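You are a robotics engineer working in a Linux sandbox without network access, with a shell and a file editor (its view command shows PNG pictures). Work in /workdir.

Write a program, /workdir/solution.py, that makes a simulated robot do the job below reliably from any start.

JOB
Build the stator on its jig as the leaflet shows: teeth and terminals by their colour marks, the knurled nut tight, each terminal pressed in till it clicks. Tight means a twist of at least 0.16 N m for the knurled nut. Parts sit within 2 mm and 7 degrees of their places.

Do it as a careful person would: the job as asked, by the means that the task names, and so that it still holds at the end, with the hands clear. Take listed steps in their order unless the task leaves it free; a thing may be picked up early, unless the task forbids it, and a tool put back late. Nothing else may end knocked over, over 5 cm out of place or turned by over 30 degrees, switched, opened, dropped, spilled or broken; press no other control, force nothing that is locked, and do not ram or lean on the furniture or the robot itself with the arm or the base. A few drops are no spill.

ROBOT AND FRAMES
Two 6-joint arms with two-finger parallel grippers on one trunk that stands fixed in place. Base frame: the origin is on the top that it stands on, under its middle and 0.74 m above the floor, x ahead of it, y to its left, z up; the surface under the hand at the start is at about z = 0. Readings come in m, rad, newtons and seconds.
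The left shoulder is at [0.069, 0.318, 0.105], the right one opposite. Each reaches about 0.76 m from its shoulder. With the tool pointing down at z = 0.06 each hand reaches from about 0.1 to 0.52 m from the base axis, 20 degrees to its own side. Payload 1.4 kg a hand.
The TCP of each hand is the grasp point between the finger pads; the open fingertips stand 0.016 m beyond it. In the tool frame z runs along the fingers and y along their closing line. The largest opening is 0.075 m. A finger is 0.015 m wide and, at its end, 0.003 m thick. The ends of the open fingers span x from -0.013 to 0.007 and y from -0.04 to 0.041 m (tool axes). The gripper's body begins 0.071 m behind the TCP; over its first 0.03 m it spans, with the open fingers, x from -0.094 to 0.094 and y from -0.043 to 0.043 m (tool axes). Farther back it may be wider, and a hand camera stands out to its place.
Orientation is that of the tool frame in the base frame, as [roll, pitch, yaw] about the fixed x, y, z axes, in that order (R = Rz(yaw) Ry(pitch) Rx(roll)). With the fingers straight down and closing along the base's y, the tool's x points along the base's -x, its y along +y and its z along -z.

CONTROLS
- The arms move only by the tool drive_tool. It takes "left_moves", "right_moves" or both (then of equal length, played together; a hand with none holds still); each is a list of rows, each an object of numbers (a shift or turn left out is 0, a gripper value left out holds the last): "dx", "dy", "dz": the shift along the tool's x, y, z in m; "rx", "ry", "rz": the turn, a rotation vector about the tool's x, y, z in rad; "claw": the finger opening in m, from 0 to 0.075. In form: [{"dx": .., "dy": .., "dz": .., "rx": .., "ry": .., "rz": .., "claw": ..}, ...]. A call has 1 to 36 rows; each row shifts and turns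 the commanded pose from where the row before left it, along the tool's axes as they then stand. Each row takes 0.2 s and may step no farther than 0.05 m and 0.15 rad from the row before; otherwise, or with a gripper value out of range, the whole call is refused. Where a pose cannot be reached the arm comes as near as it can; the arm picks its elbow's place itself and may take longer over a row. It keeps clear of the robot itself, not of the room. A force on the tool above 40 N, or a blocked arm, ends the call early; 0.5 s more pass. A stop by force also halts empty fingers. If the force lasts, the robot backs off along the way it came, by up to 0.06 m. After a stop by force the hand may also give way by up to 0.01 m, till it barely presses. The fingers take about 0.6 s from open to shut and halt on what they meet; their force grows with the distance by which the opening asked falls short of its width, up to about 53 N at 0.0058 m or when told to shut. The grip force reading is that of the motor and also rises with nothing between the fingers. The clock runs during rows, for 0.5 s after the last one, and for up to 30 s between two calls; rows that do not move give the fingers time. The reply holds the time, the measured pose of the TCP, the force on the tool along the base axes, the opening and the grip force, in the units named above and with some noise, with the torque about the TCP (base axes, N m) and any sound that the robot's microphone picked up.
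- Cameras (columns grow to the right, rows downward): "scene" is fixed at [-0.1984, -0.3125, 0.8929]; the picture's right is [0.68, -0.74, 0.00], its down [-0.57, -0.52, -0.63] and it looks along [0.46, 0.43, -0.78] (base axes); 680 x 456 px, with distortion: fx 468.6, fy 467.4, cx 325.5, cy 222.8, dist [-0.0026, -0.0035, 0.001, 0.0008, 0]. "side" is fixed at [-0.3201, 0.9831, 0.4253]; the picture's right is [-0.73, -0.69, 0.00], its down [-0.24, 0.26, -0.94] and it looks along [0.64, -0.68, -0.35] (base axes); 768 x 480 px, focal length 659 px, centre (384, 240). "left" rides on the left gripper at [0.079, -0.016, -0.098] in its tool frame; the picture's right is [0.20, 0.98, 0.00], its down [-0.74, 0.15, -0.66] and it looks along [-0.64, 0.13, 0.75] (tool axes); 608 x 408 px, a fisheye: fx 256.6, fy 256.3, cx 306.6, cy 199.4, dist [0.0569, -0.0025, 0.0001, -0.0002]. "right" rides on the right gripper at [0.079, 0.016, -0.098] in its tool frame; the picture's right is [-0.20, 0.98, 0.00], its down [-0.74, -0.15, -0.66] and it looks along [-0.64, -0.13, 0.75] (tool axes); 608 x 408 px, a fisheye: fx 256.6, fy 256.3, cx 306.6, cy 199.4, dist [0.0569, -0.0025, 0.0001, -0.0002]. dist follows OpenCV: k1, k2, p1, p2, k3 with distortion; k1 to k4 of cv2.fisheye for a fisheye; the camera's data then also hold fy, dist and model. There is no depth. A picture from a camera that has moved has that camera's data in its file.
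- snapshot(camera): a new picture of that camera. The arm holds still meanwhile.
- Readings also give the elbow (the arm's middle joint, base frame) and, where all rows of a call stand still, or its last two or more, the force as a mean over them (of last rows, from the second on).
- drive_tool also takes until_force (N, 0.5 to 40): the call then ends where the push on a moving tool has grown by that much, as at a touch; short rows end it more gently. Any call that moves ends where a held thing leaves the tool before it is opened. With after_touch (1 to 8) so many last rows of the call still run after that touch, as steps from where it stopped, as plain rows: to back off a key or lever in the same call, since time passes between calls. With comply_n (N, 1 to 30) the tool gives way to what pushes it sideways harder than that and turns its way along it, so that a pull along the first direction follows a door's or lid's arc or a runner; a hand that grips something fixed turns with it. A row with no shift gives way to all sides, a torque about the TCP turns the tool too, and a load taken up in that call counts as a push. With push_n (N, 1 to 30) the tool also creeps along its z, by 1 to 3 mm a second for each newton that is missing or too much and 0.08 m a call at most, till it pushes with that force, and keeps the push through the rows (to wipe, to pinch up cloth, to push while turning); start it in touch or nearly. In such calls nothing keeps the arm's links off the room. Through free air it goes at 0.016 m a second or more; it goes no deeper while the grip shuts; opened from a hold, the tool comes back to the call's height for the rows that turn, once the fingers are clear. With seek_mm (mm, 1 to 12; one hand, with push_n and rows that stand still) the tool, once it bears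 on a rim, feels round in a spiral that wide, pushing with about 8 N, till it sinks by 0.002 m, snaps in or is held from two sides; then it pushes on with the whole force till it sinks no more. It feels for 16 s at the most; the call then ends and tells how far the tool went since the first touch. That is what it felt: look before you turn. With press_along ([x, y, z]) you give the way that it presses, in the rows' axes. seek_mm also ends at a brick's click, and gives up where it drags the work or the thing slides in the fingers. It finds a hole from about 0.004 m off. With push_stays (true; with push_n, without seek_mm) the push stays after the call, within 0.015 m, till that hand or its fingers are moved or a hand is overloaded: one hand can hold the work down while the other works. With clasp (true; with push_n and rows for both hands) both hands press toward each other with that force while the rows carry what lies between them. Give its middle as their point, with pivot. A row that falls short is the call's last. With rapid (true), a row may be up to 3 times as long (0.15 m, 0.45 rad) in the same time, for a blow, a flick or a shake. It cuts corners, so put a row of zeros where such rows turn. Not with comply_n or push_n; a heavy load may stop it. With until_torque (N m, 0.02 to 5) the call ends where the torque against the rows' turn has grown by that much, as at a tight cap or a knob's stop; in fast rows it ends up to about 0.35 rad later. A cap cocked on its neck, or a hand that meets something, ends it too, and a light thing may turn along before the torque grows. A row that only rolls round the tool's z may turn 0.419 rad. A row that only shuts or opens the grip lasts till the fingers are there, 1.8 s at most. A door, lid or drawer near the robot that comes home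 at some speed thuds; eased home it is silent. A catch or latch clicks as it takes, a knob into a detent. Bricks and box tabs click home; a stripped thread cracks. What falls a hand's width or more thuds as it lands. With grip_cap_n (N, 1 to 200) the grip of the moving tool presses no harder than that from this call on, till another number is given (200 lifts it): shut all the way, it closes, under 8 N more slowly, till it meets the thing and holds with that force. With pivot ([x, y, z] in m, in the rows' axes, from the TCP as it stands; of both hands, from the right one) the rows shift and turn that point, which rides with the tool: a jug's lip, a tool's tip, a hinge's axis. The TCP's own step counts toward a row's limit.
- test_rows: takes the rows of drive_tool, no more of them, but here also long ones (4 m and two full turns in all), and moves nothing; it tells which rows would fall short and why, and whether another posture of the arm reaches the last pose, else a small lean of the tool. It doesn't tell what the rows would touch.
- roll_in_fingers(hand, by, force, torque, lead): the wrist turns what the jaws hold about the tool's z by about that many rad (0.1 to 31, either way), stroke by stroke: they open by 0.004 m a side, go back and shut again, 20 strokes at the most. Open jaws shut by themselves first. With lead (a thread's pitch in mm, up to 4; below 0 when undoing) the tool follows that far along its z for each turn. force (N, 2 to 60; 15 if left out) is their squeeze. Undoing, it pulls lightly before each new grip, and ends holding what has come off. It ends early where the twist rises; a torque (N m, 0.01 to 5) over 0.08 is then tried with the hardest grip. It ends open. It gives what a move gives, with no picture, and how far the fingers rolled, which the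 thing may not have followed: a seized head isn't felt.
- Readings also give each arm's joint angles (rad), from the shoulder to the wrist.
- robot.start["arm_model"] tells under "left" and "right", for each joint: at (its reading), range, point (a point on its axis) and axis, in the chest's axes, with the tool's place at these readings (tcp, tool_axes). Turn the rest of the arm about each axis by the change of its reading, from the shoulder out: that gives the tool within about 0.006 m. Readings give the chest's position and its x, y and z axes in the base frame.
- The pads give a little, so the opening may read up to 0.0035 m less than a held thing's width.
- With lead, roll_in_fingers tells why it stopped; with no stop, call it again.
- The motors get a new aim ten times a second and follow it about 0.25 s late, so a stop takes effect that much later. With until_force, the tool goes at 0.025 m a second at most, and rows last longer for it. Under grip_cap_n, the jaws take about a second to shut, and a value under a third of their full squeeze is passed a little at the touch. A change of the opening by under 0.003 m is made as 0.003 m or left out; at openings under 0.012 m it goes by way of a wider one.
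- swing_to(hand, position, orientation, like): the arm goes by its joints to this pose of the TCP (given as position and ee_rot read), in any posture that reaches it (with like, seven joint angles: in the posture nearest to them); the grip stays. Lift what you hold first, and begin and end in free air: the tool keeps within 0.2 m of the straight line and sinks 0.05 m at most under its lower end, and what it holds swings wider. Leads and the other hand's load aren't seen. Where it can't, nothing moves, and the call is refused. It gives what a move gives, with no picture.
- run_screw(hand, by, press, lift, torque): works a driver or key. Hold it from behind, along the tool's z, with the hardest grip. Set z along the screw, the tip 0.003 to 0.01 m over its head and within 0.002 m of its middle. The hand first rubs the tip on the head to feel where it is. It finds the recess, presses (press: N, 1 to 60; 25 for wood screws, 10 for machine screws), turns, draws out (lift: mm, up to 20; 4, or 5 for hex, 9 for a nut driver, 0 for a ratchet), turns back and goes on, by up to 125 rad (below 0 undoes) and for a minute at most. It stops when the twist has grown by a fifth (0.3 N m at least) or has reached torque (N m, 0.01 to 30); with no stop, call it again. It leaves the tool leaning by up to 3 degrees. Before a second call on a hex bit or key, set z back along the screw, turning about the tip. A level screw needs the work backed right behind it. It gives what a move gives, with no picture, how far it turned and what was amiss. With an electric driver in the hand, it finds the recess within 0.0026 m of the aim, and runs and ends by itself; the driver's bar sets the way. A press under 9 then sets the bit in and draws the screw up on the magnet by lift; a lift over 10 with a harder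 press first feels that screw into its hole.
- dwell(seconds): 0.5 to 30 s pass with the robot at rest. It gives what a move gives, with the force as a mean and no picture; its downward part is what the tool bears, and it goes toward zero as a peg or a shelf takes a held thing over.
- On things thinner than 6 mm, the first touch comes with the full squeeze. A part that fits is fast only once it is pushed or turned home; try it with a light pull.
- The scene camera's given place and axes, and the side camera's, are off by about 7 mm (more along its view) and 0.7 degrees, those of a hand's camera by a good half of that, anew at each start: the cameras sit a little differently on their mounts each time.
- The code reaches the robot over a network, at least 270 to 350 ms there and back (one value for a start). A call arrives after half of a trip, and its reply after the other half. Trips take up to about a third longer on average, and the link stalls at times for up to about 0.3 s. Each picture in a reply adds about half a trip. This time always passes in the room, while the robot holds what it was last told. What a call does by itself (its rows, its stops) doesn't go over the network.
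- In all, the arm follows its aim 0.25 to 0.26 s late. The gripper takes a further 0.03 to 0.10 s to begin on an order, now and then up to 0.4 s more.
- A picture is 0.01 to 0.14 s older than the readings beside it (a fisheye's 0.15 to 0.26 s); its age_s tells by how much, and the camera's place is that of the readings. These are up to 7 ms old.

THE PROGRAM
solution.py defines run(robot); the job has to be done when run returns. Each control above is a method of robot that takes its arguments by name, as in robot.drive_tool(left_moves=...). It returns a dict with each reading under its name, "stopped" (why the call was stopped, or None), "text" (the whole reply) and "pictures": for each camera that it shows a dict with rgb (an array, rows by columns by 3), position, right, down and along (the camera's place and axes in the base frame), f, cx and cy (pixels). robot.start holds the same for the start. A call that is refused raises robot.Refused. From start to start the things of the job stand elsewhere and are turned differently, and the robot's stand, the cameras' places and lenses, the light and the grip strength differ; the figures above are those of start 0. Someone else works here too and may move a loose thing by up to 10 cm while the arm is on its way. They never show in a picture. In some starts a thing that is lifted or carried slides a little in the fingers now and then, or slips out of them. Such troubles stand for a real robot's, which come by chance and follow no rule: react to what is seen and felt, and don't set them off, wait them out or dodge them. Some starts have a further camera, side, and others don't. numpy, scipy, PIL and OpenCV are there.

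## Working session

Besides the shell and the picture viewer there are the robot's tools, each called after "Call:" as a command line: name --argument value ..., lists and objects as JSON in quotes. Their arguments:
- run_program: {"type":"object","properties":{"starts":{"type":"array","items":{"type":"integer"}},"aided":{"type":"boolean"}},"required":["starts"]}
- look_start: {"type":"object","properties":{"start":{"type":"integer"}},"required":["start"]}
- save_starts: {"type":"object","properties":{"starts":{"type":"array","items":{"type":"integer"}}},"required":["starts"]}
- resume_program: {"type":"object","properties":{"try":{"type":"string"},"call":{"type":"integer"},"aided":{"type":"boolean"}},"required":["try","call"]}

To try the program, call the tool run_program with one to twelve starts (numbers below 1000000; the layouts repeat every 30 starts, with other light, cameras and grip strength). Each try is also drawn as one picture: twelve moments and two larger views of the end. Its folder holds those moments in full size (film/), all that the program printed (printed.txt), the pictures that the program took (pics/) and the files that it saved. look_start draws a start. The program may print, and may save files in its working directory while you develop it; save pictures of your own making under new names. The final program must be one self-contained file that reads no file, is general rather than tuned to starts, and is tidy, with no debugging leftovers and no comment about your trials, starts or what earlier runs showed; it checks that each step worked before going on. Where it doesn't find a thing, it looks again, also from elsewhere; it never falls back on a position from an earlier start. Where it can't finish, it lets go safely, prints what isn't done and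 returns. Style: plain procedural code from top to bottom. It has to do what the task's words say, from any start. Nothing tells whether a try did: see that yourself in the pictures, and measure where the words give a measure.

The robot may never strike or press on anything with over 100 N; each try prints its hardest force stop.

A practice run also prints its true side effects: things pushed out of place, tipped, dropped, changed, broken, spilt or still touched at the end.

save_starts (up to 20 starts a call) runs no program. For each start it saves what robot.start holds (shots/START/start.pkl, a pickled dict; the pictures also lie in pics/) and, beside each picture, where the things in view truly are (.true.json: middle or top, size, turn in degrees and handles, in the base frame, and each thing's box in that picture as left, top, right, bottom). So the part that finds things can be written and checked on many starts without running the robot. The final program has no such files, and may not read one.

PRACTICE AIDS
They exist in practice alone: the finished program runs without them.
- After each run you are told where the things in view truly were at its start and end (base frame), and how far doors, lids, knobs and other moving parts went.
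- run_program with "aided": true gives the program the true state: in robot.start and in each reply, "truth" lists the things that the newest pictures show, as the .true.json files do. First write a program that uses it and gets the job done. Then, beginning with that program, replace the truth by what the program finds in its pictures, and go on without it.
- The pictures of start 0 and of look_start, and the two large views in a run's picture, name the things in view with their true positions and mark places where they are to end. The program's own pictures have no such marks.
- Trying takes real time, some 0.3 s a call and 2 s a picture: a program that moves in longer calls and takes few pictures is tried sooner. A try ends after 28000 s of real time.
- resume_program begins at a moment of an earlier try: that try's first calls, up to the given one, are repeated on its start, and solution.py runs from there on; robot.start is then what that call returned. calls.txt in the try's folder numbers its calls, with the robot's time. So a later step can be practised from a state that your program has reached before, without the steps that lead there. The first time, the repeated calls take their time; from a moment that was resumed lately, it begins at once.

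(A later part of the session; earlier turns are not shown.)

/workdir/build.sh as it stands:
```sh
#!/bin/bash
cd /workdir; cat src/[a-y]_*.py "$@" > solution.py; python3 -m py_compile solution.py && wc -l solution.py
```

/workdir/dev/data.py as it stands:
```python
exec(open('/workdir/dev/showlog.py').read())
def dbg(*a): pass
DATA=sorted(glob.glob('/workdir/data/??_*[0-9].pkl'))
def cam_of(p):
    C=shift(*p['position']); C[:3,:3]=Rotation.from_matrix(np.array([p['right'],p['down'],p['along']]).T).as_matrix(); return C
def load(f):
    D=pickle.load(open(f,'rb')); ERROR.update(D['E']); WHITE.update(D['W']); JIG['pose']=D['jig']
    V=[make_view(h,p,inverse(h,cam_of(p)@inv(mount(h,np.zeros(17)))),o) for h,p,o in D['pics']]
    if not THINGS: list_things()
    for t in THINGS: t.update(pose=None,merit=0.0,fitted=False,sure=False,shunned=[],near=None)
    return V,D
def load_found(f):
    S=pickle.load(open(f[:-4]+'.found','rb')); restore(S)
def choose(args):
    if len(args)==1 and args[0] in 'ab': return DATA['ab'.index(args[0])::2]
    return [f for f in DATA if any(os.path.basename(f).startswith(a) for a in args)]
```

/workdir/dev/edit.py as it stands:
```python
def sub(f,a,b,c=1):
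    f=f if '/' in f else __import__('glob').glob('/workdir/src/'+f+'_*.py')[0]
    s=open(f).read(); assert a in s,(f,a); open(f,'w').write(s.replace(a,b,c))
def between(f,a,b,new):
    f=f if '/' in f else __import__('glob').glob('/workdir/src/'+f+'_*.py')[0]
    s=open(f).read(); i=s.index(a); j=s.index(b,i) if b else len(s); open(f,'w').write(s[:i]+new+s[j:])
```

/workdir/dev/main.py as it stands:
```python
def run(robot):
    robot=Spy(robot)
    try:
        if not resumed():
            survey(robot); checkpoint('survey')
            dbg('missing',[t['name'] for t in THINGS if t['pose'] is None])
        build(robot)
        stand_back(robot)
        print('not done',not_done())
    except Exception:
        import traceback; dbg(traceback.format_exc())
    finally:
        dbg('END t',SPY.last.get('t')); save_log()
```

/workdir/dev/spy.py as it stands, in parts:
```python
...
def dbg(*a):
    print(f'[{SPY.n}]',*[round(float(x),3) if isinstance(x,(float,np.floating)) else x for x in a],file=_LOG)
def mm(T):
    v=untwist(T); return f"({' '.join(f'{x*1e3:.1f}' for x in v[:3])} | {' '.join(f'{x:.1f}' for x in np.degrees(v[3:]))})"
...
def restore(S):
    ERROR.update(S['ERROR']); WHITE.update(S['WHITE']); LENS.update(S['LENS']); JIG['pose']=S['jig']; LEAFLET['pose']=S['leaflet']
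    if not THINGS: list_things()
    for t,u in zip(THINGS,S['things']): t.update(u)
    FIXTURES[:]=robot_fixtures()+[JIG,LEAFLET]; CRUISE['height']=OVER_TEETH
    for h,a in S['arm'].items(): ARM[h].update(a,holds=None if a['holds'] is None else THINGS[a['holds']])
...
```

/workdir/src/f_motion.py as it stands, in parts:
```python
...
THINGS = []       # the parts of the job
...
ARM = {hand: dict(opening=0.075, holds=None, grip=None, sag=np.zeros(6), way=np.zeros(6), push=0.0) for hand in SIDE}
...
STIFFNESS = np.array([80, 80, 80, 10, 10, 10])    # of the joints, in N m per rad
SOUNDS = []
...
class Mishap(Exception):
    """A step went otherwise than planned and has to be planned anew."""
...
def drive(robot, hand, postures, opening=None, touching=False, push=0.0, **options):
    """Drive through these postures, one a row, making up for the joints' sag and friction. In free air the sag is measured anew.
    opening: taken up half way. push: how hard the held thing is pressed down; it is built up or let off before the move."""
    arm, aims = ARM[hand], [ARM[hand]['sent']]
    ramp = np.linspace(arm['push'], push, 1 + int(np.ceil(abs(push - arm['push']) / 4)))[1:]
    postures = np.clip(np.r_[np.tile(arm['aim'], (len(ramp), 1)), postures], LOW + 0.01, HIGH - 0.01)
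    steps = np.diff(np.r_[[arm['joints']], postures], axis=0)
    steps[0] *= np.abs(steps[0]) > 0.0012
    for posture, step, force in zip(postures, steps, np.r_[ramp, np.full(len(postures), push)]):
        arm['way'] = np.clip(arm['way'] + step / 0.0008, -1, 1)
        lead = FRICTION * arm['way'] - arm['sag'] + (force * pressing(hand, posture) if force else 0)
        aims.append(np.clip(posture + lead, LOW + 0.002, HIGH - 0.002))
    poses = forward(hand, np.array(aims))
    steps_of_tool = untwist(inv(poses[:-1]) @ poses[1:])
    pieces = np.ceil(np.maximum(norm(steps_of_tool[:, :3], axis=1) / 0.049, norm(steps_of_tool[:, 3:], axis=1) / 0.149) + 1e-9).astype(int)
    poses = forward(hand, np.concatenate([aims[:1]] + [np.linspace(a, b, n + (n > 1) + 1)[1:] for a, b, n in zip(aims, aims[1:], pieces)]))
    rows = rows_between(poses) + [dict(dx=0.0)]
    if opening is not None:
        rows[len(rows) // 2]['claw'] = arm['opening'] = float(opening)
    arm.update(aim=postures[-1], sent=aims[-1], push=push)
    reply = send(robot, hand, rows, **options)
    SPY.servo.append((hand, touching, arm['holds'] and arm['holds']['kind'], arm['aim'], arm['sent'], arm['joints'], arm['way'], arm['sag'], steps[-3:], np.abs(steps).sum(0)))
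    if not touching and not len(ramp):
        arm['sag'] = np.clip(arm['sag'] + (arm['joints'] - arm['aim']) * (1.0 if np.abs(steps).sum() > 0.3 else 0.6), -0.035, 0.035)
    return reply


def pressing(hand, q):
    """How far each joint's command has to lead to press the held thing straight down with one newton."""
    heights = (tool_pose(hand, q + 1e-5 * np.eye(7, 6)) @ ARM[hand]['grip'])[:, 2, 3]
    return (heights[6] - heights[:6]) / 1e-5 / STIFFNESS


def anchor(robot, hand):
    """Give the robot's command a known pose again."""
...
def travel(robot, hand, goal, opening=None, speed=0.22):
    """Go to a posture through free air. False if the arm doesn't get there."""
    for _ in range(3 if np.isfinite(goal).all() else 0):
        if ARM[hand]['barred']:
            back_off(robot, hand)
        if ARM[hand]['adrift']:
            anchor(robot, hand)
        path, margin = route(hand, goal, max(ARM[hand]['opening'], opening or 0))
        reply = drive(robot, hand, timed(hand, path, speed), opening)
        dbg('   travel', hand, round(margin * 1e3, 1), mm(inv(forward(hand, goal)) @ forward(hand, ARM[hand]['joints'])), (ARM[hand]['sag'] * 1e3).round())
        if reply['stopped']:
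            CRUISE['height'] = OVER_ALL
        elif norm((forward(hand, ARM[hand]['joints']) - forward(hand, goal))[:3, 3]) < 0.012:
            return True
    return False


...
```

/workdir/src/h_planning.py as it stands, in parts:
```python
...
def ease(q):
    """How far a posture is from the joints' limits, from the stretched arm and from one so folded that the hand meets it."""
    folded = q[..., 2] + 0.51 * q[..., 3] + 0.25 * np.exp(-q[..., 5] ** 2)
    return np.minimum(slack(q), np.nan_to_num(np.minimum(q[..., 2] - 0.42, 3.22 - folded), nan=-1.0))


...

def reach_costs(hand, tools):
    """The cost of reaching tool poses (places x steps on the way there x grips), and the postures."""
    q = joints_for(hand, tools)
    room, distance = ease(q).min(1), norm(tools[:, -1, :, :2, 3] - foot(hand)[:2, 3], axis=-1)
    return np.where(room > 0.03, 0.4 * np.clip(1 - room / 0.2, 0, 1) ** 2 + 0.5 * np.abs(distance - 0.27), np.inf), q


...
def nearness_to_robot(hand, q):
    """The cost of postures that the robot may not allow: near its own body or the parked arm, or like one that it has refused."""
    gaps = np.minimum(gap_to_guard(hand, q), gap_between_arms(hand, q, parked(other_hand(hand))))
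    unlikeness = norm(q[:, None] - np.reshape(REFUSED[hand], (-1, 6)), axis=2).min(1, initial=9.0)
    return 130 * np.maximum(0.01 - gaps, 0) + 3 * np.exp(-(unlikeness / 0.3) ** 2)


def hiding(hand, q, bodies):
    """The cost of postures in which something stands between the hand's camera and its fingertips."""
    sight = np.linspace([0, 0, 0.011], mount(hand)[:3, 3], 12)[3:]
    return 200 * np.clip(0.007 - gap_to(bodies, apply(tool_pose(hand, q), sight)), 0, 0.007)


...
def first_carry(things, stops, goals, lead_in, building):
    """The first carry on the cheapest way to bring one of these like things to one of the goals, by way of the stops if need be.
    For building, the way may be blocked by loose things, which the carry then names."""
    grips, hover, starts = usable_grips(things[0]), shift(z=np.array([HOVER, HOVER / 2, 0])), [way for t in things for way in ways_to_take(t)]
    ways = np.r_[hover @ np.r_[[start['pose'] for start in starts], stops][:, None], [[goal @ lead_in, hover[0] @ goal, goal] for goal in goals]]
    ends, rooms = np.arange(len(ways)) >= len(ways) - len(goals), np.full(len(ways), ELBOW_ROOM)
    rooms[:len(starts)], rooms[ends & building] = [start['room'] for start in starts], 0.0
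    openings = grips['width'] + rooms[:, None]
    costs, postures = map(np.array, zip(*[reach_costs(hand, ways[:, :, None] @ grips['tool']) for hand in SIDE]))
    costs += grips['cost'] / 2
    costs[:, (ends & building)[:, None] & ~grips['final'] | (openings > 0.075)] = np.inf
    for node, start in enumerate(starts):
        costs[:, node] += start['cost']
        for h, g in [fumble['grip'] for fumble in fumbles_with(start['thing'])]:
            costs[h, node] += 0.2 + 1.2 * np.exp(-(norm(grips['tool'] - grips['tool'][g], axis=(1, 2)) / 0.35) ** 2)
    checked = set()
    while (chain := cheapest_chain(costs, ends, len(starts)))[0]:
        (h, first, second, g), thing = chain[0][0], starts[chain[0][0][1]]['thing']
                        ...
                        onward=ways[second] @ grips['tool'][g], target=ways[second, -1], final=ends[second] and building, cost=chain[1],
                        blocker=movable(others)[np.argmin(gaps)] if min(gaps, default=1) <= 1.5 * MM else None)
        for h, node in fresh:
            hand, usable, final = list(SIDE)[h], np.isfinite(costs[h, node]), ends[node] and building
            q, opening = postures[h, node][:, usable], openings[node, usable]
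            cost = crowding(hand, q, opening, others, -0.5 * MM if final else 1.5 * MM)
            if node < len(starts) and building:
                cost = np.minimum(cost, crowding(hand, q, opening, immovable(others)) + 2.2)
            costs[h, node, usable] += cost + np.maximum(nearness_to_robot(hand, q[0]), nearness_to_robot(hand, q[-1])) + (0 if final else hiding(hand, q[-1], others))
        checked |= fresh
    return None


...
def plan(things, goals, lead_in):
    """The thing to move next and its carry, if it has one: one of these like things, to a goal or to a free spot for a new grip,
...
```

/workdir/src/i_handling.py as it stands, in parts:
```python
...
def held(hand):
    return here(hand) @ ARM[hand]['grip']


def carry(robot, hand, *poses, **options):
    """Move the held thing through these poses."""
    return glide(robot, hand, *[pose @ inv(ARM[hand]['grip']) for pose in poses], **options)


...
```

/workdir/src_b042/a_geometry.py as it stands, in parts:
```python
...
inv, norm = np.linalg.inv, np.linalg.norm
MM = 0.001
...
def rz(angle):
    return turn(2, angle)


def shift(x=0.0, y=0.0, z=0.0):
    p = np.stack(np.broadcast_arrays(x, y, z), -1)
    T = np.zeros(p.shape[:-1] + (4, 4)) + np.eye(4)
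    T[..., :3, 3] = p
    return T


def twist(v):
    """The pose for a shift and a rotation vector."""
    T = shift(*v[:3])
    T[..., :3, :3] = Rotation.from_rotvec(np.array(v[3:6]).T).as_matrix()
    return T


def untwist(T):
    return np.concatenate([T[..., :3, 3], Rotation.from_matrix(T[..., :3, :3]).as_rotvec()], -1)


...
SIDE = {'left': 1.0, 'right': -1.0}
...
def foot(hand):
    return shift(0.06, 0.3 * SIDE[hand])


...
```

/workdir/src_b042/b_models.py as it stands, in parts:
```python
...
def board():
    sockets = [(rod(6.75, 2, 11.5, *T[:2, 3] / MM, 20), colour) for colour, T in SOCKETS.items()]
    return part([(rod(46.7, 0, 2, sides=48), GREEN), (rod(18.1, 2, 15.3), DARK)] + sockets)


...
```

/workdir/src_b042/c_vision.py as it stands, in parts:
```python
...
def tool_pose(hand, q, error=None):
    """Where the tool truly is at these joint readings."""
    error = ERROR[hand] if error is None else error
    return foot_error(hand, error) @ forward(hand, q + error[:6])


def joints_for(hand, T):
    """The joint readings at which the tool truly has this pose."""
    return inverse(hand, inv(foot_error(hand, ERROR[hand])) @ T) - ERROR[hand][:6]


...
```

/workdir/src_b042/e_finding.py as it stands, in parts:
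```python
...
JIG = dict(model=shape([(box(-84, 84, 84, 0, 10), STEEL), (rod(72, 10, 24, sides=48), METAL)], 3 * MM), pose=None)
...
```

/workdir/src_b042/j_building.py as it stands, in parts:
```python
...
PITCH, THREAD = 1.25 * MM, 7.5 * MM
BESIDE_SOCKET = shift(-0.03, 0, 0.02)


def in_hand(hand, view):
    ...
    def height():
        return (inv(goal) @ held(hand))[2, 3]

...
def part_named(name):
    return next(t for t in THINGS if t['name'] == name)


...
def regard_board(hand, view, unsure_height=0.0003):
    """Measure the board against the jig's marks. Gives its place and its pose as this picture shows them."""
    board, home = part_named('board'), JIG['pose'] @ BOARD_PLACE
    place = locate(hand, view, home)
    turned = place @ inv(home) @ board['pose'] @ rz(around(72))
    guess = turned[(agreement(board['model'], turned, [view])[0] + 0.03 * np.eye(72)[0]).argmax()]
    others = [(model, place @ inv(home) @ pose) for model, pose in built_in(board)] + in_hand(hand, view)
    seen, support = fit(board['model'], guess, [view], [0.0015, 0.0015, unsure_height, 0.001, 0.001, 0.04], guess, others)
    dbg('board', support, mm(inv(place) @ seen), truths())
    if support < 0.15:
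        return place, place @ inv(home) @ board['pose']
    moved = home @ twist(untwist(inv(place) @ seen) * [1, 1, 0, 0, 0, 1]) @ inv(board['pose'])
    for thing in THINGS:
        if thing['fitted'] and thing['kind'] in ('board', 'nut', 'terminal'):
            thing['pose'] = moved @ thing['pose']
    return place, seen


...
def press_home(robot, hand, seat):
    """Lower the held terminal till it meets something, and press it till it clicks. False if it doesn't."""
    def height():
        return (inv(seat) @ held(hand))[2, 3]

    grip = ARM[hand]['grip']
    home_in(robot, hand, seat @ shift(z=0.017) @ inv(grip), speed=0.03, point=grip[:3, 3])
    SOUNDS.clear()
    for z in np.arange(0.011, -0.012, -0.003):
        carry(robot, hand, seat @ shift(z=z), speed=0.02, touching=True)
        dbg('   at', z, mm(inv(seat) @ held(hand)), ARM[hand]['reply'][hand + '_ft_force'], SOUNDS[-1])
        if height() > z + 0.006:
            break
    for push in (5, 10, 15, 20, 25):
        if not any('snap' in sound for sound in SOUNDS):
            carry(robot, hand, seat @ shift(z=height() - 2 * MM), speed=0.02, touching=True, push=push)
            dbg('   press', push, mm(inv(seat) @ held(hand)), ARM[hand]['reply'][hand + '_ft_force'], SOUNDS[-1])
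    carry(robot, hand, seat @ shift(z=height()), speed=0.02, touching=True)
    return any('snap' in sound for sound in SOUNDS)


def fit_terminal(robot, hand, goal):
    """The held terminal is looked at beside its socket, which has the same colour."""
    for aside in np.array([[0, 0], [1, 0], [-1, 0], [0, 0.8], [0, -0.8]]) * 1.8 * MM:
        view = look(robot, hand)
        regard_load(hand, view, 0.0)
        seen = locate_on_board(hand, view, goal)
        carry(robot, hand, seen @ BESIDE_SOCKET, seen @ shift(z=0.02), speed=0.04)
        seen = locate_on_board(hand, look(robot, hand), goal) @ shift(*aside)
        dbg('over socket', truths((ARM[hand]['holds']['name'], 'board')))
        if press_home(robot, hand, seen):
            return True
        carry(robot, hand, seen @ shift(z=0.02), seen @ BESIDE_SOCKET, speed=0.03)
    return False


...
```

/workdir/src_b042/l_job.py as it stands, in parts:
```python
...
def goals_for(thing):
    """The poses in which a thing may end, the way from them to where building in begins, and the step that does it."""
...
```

```bash
cd /workdir && cat > /tmp/e1.py <<'EOF'
exec(open('/workdir/dev/edit.py').read())
sub('f','''    arm, aims = ARM[hand], [ARM[hand]['sent']]
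    ramp''','''    if ARM[hand]['adrift']:
        anchor(robot, hand)
    arm, aims = ARM[hand], [ARM[hand]['sent']]
    ramp''')
sub('f','''(force * pressing(hand, posture) if force else 0)''','''(force * pressing(hand, posture, arm['grip']) if force else 0)''')
sub('f','''def pressing(hand, q):
    """How far each joint's command has to lead to press the held thing straight down with one newton."""
    heights = (tool_pose(hand, q + 1e-5 * np.eye(7, 6)) @ ARM[hand]['grip'])[:, 2, 3]
    return (heights[6] - heights[:6]) / 1e-5 / STIFFNESS
''','''def pressing(hand, q, grip):
    """How far each joint's command has to lead to press a thing in this grip straight down with one newton."""
    heights = (tool_pose(hand, q[..., None, :] + 1e-5 * np.eye(7, 6)) @ grip[..., None, :, :])[..., 2, 3]
    return (heights[..., 6:] - heights[..., :6]) / 1e-5 / STIFFNESS
''')
sub('f','''        if ARM[hand]['adrift']:
            anchor(robot, hand)
        path, margin''','''        path, margin''')
sub('h','''def reach_costs(hand, tools):
    """The cost of reaching tool poses (places x steps on the way there x grips), and the postures."""
    q = joints_for(hand, tools)
    room, distance = ease(q).min(1), norm(tools[:, -1, :, :2, 3] - foot(hand)[:2, 3], axis=-1)
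    return np.where(room > 0.03, 0.4 * np.clip(1 - room / 0.2, 0, 1) ** 2 + 0.5 * np.abs(distance - 0.27), np.inf), q
''','''def reach_costs(hand, tools, least=0.03):
    """The cost of reaching tool poses (places x steps on the way there x grips) with at least this ease, and the postures."""
    q = joints_for(hand, tools)
    room, distance = ease(q).min(1), norm(tools[:, -1, :, :2, 3] - foot(hand)[:2, 3], axis=-1)
    costs = 0.4 * np.clip(1 - room / 0.2, 0, 1) ** 2 + 30 * np.maximum(0.03 - room, 0) + 0.5 * np.abs(distance - 0.27)
    return np.where(room > least, costs, np.inf), q
''')
sub('h','''    costs, postures = map(np.array, zip(*[reach_costs(hand, ways[:, :, None] @ grips['tool']) for hand in SIDE]))
''','''    least_ease = np.where(ends & building & (things[0]['kind'] == 'terminal'), -0.02, 0.03)[:, None]
    costs, postures = map(np.array, zip(*[reach_costs(hand, ways[:, :, None] @ grips['tool'], least_ease) for hand in SIDE]))
''')
sub('h','''            costs[h, node, usable] += cost + np.maximum(nearness_to_robot(hand, q[0]), nearness_to_robot(hand, q[-1])) + (0 if final else hiding(hand, q[-1], others))
''','''            pressed = q[-1] + (18.0 if final and thing['kind'] == 'terminal' else 0.0) * pressing(hand, q[-1], inv(grips['tool'][usable]))
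            cost += np.maximum(nearness_to_robot(hand, q[0]), nearness_to_robot(hand, pressed))
            costs[h, node, usable] += cost + (0 if final else hiding(hand, q[-1], others))
''')
sub('j','''        if not any('snap' in sound for sound in SOUNDS):
            carry(''','''        if not any('snap' in sound for sound in SOUNDS) and not barred:
            carry(''')
sub('j','''            dbg('   press', push, mm(inv(seat) @ held(hand)), ARM[hand]['reply'][hand + '_ft_force'], SOUNDS[-1])
    carry(robot, hand, seat @ shift(z=height()), speed=0.02, touching=True)
    return any('snap' in sound for sound in SOUNDS)
''','''            dbg('   press', push, mm(inv(seat) @ held(hand)), ARM[hand]['reply'][hand + '_ft_force'], SOUNDS[-1])
    carry(robot, hand, seat @ shift(z=height()), speed=0.02, touching=True)
    return any('snap' in sound for sound in SOUNDS)
''')
between('j','''    for push in (5, 10, 15, 20, 25):''','''def fit_terminal''','''    for push in (5, 10, 15, 20, 25):
        if any('snap' in sound for sound in SOUNDS) or ARM[hand]['barred']:
            break
        carry(robot, hand, seat @ shift(z=height() - 2 * MM), speed=0.02, touching=True, push=push)
        dbg('   press', push, mm(inv(seat) @ held(hand)), ARM[hand]['reply'][hand + '_ft_force'], SOUNDS[-1])
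    barred = ARM[hand]['barred']
    carry(robot, hand, seat @ shift(z=height()), speed=0.02, touching=True)
    clicked = any('snap' in sound for sound in SOUNDS)
    if barred and not clicked:
        raise Mishap(f"the robot doesn't let the {hand} hand press there")
    return clicked


''')
sub('j','''    moved = home @ twist(untwist(inv(place) @ seen) * [1, 1, 0, 0, 0, 1]) @ inv(board['pose'])
''','''    off = inv(place) @ seen
    moved = home @ shift(*off[:2, 3].clip(-PLAY, PLAY)) @ rz(untwist(off)[5]) @ inv(board['pose'])
''')
sub('j','''BESIDE_SOCKET = shift(-0.03, 0, 0.02)
''','''BESIDE_SOCKET = shift(-0.03, 0, 0.02)
PLAY = 2.5 * MM    # the farthest that the mandrel and the board can stand off the jig's axis
''')
EOF
python3 /tmp/e1.py && sed -n '/^def press_home/,/^def fit_terminal/p' src/j_building.py && cat src/a_geometry.py && cat dev/lib.py
```

```text
def press_home(robot, hand, seat):
    """Lower the held terminal till it meets something, and press it till it clicks. False if it doesn't."""
    def height():
        return (inv(seat) @ held(hand))[2, 3]

    grip = ARM[hand]['grip']
    home_in(robot, hand, seat @ shift(z=0.017) @ inv(grip), speed=0.03, point=grip[:3, 3])
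    SOUNDS.clear()
    for z in np.arange(0.011, -0.012, -0.003):
        carry(robot, hand, seat @ shift(z=z), speed=0.02, touching=True)
        dbg('   at', z, mm(inv(seat) @ held(hand)), ARM[hand]['reply'][hand + '_ft_force'], SOUNDS[-1])
        if height() > z + 0.006:
            break
    for push in (5, 10, 15, 20, 25):
        if any('snap' in sound for sound in SOUNDS) or ARM[hand]['barred']:
            break
        carry(robot, hand, seat @ shift(z=height() - 2 * MM), speed=0.02, touching=True, push=push)
        dbg('   press', push, mm(inv(seat) @ held(hand)), ARM[hand]['reply'][hand + '_ft_force'], SOUNDS[-1])
    barred = ARM[hand]['barred']
    carry(robot, hand, seat @ shift(z=height()), speed=0.02, touching=True)
    clicked = any('snap' in sound for sound in SOUNDS)
    if barred and not clicked:
        raise Mishap(f"the robot doesn't let the {hand} hand press there")
    return clicked


def fit_terminal(robot, hand, goal):
import cv2
import numpy as np
from scipy.linalg import block_diag
from scipy.optimize import least_squares
from scipy.spatial import ConvexHull
from scipy.spatial.transform import Rotation

inv, norm = np.linalg.inv, np.linalg.norm
MM = 0.001


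# ---------------------------------------------------------------- poses (4 x 4, may be stacked)

def turn(axis, angle):
    c, s = np.cos(angle), np.sin(angle)
    T = np.zeros(np.shape(angle) + (4, 4)) + np.eye(4)
    i, j = (axis + 1) % 3, (axis + 2) % 3
    T[..., i, i], T[..., i, j], T[..., j, i], T[..., j, j] = c, -s, s, c
    return T


def rx(angle):
    return turn(0, angle)


def ry(angle):
    return turn(1, angle)


def rz(angle):
    return turn(2, angle)


def shift(x=0.0, y=0.0, z=0.0):
    p = np.stack(np.broadcast_arrays(x, y, z), -1)
    T = np.zeros(p.shape[:-1] + (4, 4)) + np.eye(4)
    T[..., :3, 3] = p
    return T


def twist(v):
    """The pose for a shift and a rotation vector."""
    T = shift(*v[:3])
    T[..., :3, :3] = Rotation.from_rotvec(np.array(v[3:6]).T).as_matrix()
    return T


def untwist(T):
    return np.concatenate([T[..., :3, 3], Rotation.from_matrix(T[..., :3, :3]).as_rotvec()], -1)


def apply(T, points):
    return points @ np.swapaxes(T[..., :3, :3], -1, -2) + (T[..., None, :3, 3] if T.ndim > 2 else T[:3, 3])


def unit(v):
    return v / (norm(v, axis=-1, keepdims=True) + 1e-12)


def grid(*axes):
    return np.stack(np.meshgrid(*axes, indexing='ij'), -1).reshape(-1, len(axes))


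def compose(A, B):
    """Every pose of A times every pose of B."""
    return (A.reshape(-1, 1, 4, 4) @ B.reshape(1, -1, 4, 4)).reshape(-1, 4, 4)


def around(count):
    return np.arange(count) * 2 * np.pi / count


DOWN = ry(np.pi)


# ---------------------------------------------------------------- the arms

SIDE = {'left': 1.0, 'right': -1.0}
LOW = np.array([-2.583, -1.536, 0.035, -1.536, 0.035, -2.059])
HIGH = np.array([3.019, 2.059, 3.054, 1.536, 3.107, 2.059])
WRIST_TO_TCP = shift(0.044, 0, 0.1662)


def foot(hand):
    return shift(0.06, 0.3 * SIDE[hand])


def links(hand, q):
    """The frames of shoulder, elbow, wrist pitch, wrist centre and tool."""
    s, q = SIDE[hand], np.moveaxis(q, -1, 0)
    shoulder = foot(hand) @ rz(-s * q[0]) @ shift(0.02, 0, 0.105) @ ry(q[1])
    elbow = shoulder @ shift(z=0.264) @ ry(q[2] - np.pi / 2)
    pitch = elbow @ shift(0.245, 0, 0.06) @ ry(q[3] - np.pi / 2)
    wrist = pitch @ shift(z=-0.074) @ rx(s * (q[4] - np.pi / 2))
    return shoulder, elbow, pitch, wrist, wrist @ rz(s * q[5]) @ DOWN @ WRIST_TO_TCP


def forward(hand, q):
    return links(hand, q)[-1]


def inverse(hand, T):
    """The joint angles for a tool pose; NaN where it is too far."""
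    s = SIDE[hand]
    wrist = inv(foot(hand) @ shift(z=0.105)) @ T @ inv(WRIST_TO_TCP)
    x, y, z = np.moveaxis(wrist[..., :3, 3], -1, 0)
    heading = np.arctan2(y, x)
    M = rz(-heading) @ wrist @ DOWN
    pitch = np.arctan2(M[..., 0, 2], M[..., 2, 2])
    r, z = np.hypot(x, y) - 0.02 + 0.074 * np.sin(pitch), z + 0.074 * np.cos(pitch)
    a, b, d = 0.264, np.hypot(0.245, 0.06), np.hypot(r, z)
    with np.errstate(invalid='ignore'):
        q2 = np.arctan2(r, z) - np.arccos((a * a + d * d - b * b) / (2 * a * d))
        q3 = np.arccos((d * d - a * a - b * b) / (2 * a * b)) + np.arctan2(0.06, 0.245)
    q5 = np.pi / 2 - s * np.arcsin(np.clip(M[..., 1, 2], -1, 1))
    q6 = s * np.arctan2(M[..., 1, 0], M[..., 1, 1])
    return np.stack([-s * heading, q2, q3, pitch + np.pi - q2 - q3, q5, q6], -1)


def slack(q):
    """How far the nearest joint is from its limit; below 0 out of reach."""
    return np.nan_to_num(np.minimum(q - LOW, HIGH - q).min(-1), nan=-1.0)


import glob as _g
for _f in sorted(_g.glob('/workdir/src/[a-z]_*.py'))+['/workdir/dev/parts.py','/workdir/dev/tools.py']: exec(compile(open(_f).read(),_f,'exec'))
```

```bash
cd /workdir && export OMP_NUM_THREADS=1 OPENBLAS_NUM_THREADS=1; cat > t88.py <<'EOF'
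exec(open('dev/data.py').read())
S=pickle.load(open('runs/042_start36/ck_873.pkl','rb'))
for dx,dy in [(0,0),(-0.012,0),(0,-0.012),(-0.012,-0.012),(0.012,0.0),(-0.02,0)]:
    restore(S)
    X=shift(dx,dy); JIG['pose']=X@JIG['pose']
    for t in THINGS:
        if t['fitted']: t['pose']=X@t['pose']
    t=part_named('red terminal'); goals,lead,_=goals_for(t); o=[]
    for k in range(3):
        th,p=plan([t],goals,lead)
        if p is None: o.append(None); break
        o.append((p['hand'],int(p['grip'][1]),round(float(p['cost']),1),bool(p['final']),ease(joints_for(p['hand'],p['onward'])).round(2).tolist()))
        t['pose']=p['target']
        if p['final']: break
    print(dx,dy,o,flush=True)
EOF
python3 t88.py; ./build.sh dev/spy.py dev/main.py
```

```text
0 0 [('right', 7, 2.7, False, [0.22, 0.22, 0.22]), ('right', 2, 1.5, True, [0.03, 0.06, 0.03])]
-0.012 0 [('right', 7, 3.7, False, [0.22, 0.22, 0.22]), ('right', 2, 2.6, True, [0.01, 0.02, -0.0])]
0 -0.012 [('right', 7, 3.4, False, [0.21, 0.21, 0.22]), ('right', 2, 2.3, True, [0.01, 0.03, 0.06])]
-0.012 -0.012 [('right', 7, 4.2, False, [0.21, 0.21, 0.22]), ('right', 2, 3.0, True, [-0.02, -0.0, 0.03])]
0.012 0.0 [('right', 7, 2.6, False, [0.22, 0.22, 0.22]), ('right', 2, 1.4, True, [0.07, 0.09, 0.06])]
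-0.02 0 [('right', 8, 5.6, False, [0.68, 0.72, 0.77]), ('left', 0, 4.4, True, [0.26, 0.18, 0.18])]
2364 solution.py
```

Call:
resume_program --try "042_start36" --call 873 --aided true

```text
start 36: the program ran to its end; ended at 1862 s after 85 calls; force stops 0; side effects: none; picture: runs/046_start36/film.png
truly, at the start (base frame, m): red wound tooth middle [0.047, -0.15, 0.031], turned -142.0 degrees; red wound tooth middle [0.078, -0.046, 0.031], turned -45.0 degrees; yellow wound tooth middle [0.283, -0.674, 0.031], turned -180.0 degrees; yellow wound tooth middle [0.071, 0.171, 0.031], turned -129.0 degrees; blue wound tooth middle [0.069, -0.506, 0.031], turned -17.0 degrees; blue wound tooth middle [0.189, 0.165, 0.031], turned -47.0 degrees; red wound tooth middle [0.407, -0.314, 0.031], turned -12.0 degrees; red wound tooth middle [0.4, -0.146, 0.031], turned -63.0 degrees; yellow wound tooth middle [0.13, -0.134, 0.011], turned 12.0 degrees; yellow wound tooth middle [0.138, -0.646, 0.031], turned 7.0 degrees; blue wound tooth middle [0.362, -0.201, 0.011], turned -16.0 degrees; blue wound tooth middle [0.084, -0.556, 0.031], turned -66.0 degrees; stator sleeve middle [0.342, 0.193, 0.015], turned -164.0 degrees; centring mandrel middle [0.332, -0.049, 0.041], turned -177.0 degrees; connection board middle [0.376, -0.4, 0.008], turned -78.0 degrees; knurled nut middle [0.322, -0.53, 0.01], turned -81.0 degrees
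truly, at the end (base frame, m): red wound tooth middle [0.27, -0.254, 0.046], turned -45.0 degrees; yellow wound tooth middle [0.2, -0.235, 0.046], turned -165.0 degrees; yellow wound tooth middle [0.2, -0.214, 0.046], turned 165.0 degrees; blue wound tooth middle [0.211, -0.254, 0.046], turned -135.0 degrees; red wound tooth middle [0.251, -0.265, 0.046], turned -75.0 degrees; blue wound tooth middle [0.229, -0.265, 0.046], turned -105.0 degrees; stator sleeve middle [0.24, -0.226, 0.039], turned 90.0 degrees; connection board middle [0.24, -0.225, 0.084], turned -89.0 degrees; knurled nut middle [0.24, -0.226, 0.102], turned -3.0 degrees; red terminal middle [0.205, -0.226, 0.096], turned 106.0 degrees; yellow terminal middle [0.258, -0.256, 0.096], turned 17.0 degrees; blue terminal middle [0.257, -0.195, 0.096], turned -58.0 degrees; terminal holder middle [0.204, -0.634, 0.008], turned -76.0 degrees; black tooth tray middle [0.21, -0.425, 0.007], turned -90.0 degrees
not done []
```

```bash
cd /workdir && awk -F'[][]' '$2>=100 && $2<=380' runs/042_start76/debug.txt | grep -E 'PLAN|MISHAP|inspect|NUDGE|search|shut|checkpoint|rivals|CORNERED|meet' | cut -c1-210 | head -120
```

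```text
[102] inspect red tooth 0.531 0.97 (2.3 -1.3 1.5 | 0.0 -0.1 0.5) T[0.052,-0.071,0.031]100/0
[106] inspect red tooth 0.362 0.952 (-0.4 -1.7 0.2 | -0.0 0.1 0.1) T[0.052,-0.071,0.031]100/0
[107] shut 0.012 0.013 57.2
[122] == checkpoint fitted red tooth t 229.4
[122] PLAN right red tooth [ 0.364 -0.145  0.031] up 7 2.4 [ 0.145 -0.129  0.   ]
[126] inspect red tooth 0.529 0.962 (1.5 4.0 1.8 | -0.0 0.1 -0.1) T[0.365,-0.138,0.031]120/0
[129] inspect red tooth 0.428 0.955 (-0.6 0.7 0.5 | 0.1 0.0 -0.8) T[0.365,-0.138,0.031]120/0
[130] shut 0.012 0.013 57.1
[141] inspect red tooth 0.422 0.952 (0.2 0.2 -2.8 | -0.1 -0.2 -2.1) T[0.147,-0.126,0.031]-120/0
[141] PLAN left red tooth [ 0.144 -0.131  0.034] up 2 1.3 FINAL
[145] inspect red tooth 0.514 0.96 (-3.0 -1.2 -1.1 | 0.0 0.1 2.2) T[0.147,-0.126,0.031]-120/0
[149] inspect red tooth 0.448 0.907 (-0.3 0.7 0.2 | 0.0 -0.0 0.8) T[0.147,-0.126,0.031]-120/0
[150] shut 0.012 0.013 56.8
[164] == checkpoint fitted red tooth t 301.9
[164] PLAN left blue tooth [0.167 0.242 0.031] up 6 1.3 [0.13  0.606 0.   ]
[167] inspect blue tooth 0.567 0.876 (-0.6 1.0 1.1 | -0.1 0.1 1.4) T[0.163,0.243,0.031]-9/0
[170] inspect blue tooth 0.516 0.906 (0.0 -0.1 -0.1 | -0.1 0.0 1.0) T[0.163,0.243,0.031]-9/0
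[171] shut 0.012 0.013 57.0
[182] inspect blue tooth 0.535 0.839 (-0.6 -1.0 -1.8 | -0.1 -0.2 -1.0) T[0.12,0.608,0.031]180/0
[182] CORNERED red tooth None
[183] NUDGE left red tooth [0.139 0.302 0.031] [-0.    -0.085  0.   ] [-0.64  0.   -0.77]
[185] rivals [0.3  0.31] [0.83 0.89]
[185] inspect red tooth 0.308 0.888 (17.8 1.2 -4.8 | -0.2 -0.4 167.3) T[0.136,0.303,0.031]164/0
[185] MISHAP the red tooth lies otherwise than it seemed
[186] CORNERED red tooth None
[187] NUDGE left red tooth [0.126 0.305 0.027] [-0.    -0.085  0.   ] [-0.64  0.   -0.77]
[189] rivals [0.3  0.26] [0.83 0.88]
[189] inspect red tooth 0.299 0.835 (4.6 0.9 1.8 | -0.1 0.0 -6.0) T[0.136,0.303,0.031]164/0
[202] search [('red tooth', array([0.145, 0.231, 0.031]), np.float64(0.78))]
[202] PLAN left red tooth [0.145 0.231 0.031] up 13 3.0 [0.205 0.591 0.   ]
[205] inspect red tooth 0.459 0.924 (0.6 -2.5 1.1 | -0.0 0.0 2.0) T[0.142,0.232,0.031]-164/0
[208] inspect red tooth 0.37 0.902 (0.1 0.3 -0.3 | -0.1 0.0 -0.1) T[0.142,0.232,0.031]-164/0
[209] shut 0.012 0.013 57.7
[212] MISHAP the red tooth has slipped out of the fingers
[222] search [('red tooth', array([0.181, 0.203, 0.012]), np.float64(0.77))]
[224] rivals [0.49 0.44 0.65 0.2  0.2  0.35 0.47 0.18 0.18] [0.63 0.63 0.67 0.39 0.19 0.63 0.6  0.12 0.39]
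[224] inspect red tooth 0.645 0.672 (-0.4 0.5 -0.9 | 0.5 -0.3 176.2) T[0.178,0.204,0.011]-94/90
[226] rivals [0.48 0.35 0.46 0.21 0.23 0.24 0.32 0.2  0.19] [0.6  0.63 0.6  0.34 0.54 0.58 0.62 0.48 0.45]
[226] inspect red tooth 0.48 0.604 (-0.3 0.1 0.1 | 0.3 0.4 -0.7) T[0.178,0.204,0.011]-94/90
[226] PLAN right yellow tooth [0.164 0.193 0.032] up 3 1.1 [ 0.325 -0.279  0.   ]
[230] rivals [0.18 0.17] [0.58 0.55]
[230] inspect yellow tooth 0.178 0.583 (-2.5 6.1 -3.7 | 0.0 0.0 -1.8) T[0.155,0.192,0.031]61/0
[230] MISHAP the yellow tooth isn't where it was seen
[241] search [('yellow tooth', array([0.157, 0.19 , 0.031]), np.float64(0.69))]
[241] PLAN left yellow tooth [0.157 0.19  0.031] up 44 1.2 [0.205 0.591 0.   ]
[245] inspect yellow tooth 0.576 0.963 (-0.7 0.1 0.0 | 0.1 0.0 -3.7) T[0.155,0.192,0.031]61/0
[248] inspect yellow tooth 0.613 0.964 (1.3 0.2 0.5 | 0.2 0.0 -0.7) T[0.155,0.192,0.031]61/0
[249] shut 0.014 0.014 56.6
[260] inspect yellow tooth 0.619 0.969 (-0.1 1.1 -1.3 | -0.1 -0.0 -1.1) T[0.196,0.591,0.031]-119/0
[260] PLAN right red tooth [0.181 0.204 0.016] lying 59 3.2 [ 0.145 -0.129  0.   ]
[264] inspect red tooth 0.299 0.403 (1.2 3.5 1.6 | 1.0 -3.0 5.1) T[0.178,0.204,0.011]-94/90
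[264] MISHAP the red tooth isn't where it was seen
[275] search [('red tooth', array([0.18 , 0.203, 0.011]), np.float64(0.75))]
[278] rivals [0.54 0.55 0.51 0.23 0.26 0.41 0.44 0.23 0.23] [0.64 0.64 0.65 0.04 0.46 0.6  0.64 0.3  0.08]
[278] inspect red tooth 0.546 0.641 (-4.1 -0.4 -2.5 | -0.3 0.7 -0.7) T[0.178,0.204,0.011]-94/90
[280] rivals [0.31 0.29 0.36 0.19 0.24 0.23 0.27 0.2  0.17] [0.74 0.74 0.71 0.19 0.53 0.75 0.72 0.51 0.29]
[280] inspect red tooth 0.362 0.711 (2.8 0.0 1.1 | 0.1 -0.0 177.4) T[0.178,0.204,0.011]-94/90
[280] PLAN left red tooth [0.18  0.204 0.016] lying 62 3.2 [0.145 0.681 0.   ]
[283] inspect red tooth 0.513 0.747 (0.1 0.8 -1.1 | 0.1 1.1 -2.6) T[0.178,0.204,0.011]-94/90
[287] inspect red tooth 0.439 0.733 (0.2 -0.7 0.1 | 0.3 -0.1 9.9) T[0.178,0.204,0.011]-94/90
[288] shut 0.018 0.025 56.8
[289] MISHAP the fingers missed the red tooth
[292] rivals [0.53 0.54 0.52 0.24 0.28 0.45 0.43 0.25 0.23] [0.66 0.63 0.64 0.03 0.43 0.63 0.63 0.29 0.09]
[292] inspect red tooth 0.535 0.661 (2.8 0.4 -1.1 | -1.2 -2.4 0.5) T[0.177,0.205,0.011]152/90
[294] rivals [0.37 0.36 0.38 0.19 0.27 0.31 0.28 0.23 0.17] [0.71 0.74 0.72 0.19 0.54 0.77 0.73 0.52 0.32]
[294] inspect red tooth 0.385 0.717 (-2.8 0.6 1.4 | -0.0 1.6 -8.4) T[0.177,0.205,0.011]152/90
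[294] PLAN right red tooth [0.178 0.204 0.016] lying 58 4.1 [ 0.175 -0.144  0.   ]
[298] inspect red tooth 0.29 0.472 (-1.3 0.3 1.6 | 0.0 -1.1 2.6) T[0.177,0.205,0.011]152/90
[304] inspect red tooth 0.242 0.306 (0.1 1.4 2.0 | 0.4 1.6 2.3) T[0.177,0.205,0.011]152/90
[304] MISHAP the red tooth isn't where it was seen
[314] search [('red tooth', array([0.18 , 0.203, 0.011]), np.float64(0.79))]
[316] rivals [0.54 0.55 0.5  0.23 0.28 0.42 0.44 0.24 0.22] [0.64 0.64 0.65 0.04 0.43 0.59 0.63 0.29 0.08]
[316] inspect red tooth 0.547 0.638 (-3.2 -0.1 -2.9 | -0.1 -0.1 -3.8) T[0.177,0.205,0.011]152/90
[318] rivals [0.35 0.31 0.39 0.2  0.26 0.28 0.28 0.23 0.18] [0.72 0.73 0.7  0.18 0.52 0.75 0.73 0.53 0.27]
[318] inspect red tooth 0.387 0.695 (2.2 -0.1 1.1 | 0.4 -0.0 177.2) T[0.177,0.205,0.011]152/90
[318] CORNERED red tooth 4.318
[319] NUDGE left red tooth [0.179 0.204 0.016] [-0.019 -0.046  0.   ] [-0.26  0.   -0.97]
[321] inspect red tooth 0.335 0.661 (-0.7 3.3 -0.1 | 0.3 -0.7 -3.2) T[0.177,0.205,0.011]152/90
[337] search [('red tooth', array([0.162, 0.186, 0.012]), np.float64(0.78))]
[340] rivals [0.53 0.54 0.49 0.23 0.29 0.41 0.42 0.27 0.23] [0.63 0.63 0.64 0.03 0.43 0.6  0.63 0.29 0.08]
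[340] inspect red tooth 0.537 0.627 (-2.8 -1.5 -2.4 | -0.1 -0.1 -0.1) T[0.16,0.187,0.011]100/90
[342] rivals [0.35 0.36 0.22 0.18 0.19 0.29 0.2  0.17 0.16] [0.69 0.71 0.72 0.34 0.45 0.7  0.6  0.37 0.42]
[342] inspect red tooth 0.361 0.706 (1.1 1.0 1.0 | 0.1 0.6 -0.4) T[0.16,0.187,0.011]100/90
[342] PLAN right red tooth [0.161 0.187 0.013] lying 87 3.0 [ 0.145 -0.129  0.   ]
[346] inspect red tooth 0.392 0.869 (0.7 -1.9 7.7 | -0.8 -0.4 2.5) T[0.16,0.187,0.011]100/90
[355] inspect red tooth 0.354 0.907 (-0.6 -0.3 0.5 | 0.2 0.3 -0.4) T[0.16,0.187,0.011]100/90
[356] shut 0.025 0.025 57.3
[359] MISHAP the red tooth has slipped out of the fingers
[370] search [('red tooth', array([0.149, 0.176, 0.012]), np.float64(0.81))]
[373] rivals [0.48 0.48 0.37 0.24 0.37 0.4  0.26 0.28 0.24] [0.9  0.91 0.92 0.45 0.6  0.86 0.89 0.61 0.55]
[373] inspect red tooth 0.482 0.909 (-1.6 -2.5 -0.2 | -0.5 1.1 4.6) T[0.147,0.177,0.011]-108/90
[375] rivals [0.4  0.41 0.34 0.21 0.24 0.34 0.25 0.2  0.19] [0.88 0.87 0.91 0.57 0.48 0.83 0.88 0.45 0.5 ]
[375] inspect red tooth 0.411 0.867 (1.6 1.7 -0.1 | 0.3 -0.3 -2.5) T[0.147,0.177,0.011]-108/90
[375] PLAN right red tooth [0.148 0.177 0.012] lying 87 2.8 [ 0.145 -0.129  0.   ]
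[379] inspect red tooth 0.392 0.888 (-0.0 -1.2 6.1 | -0.9 -0.1 -0.1) T[0.147,0.177,0.011]-108/90
```

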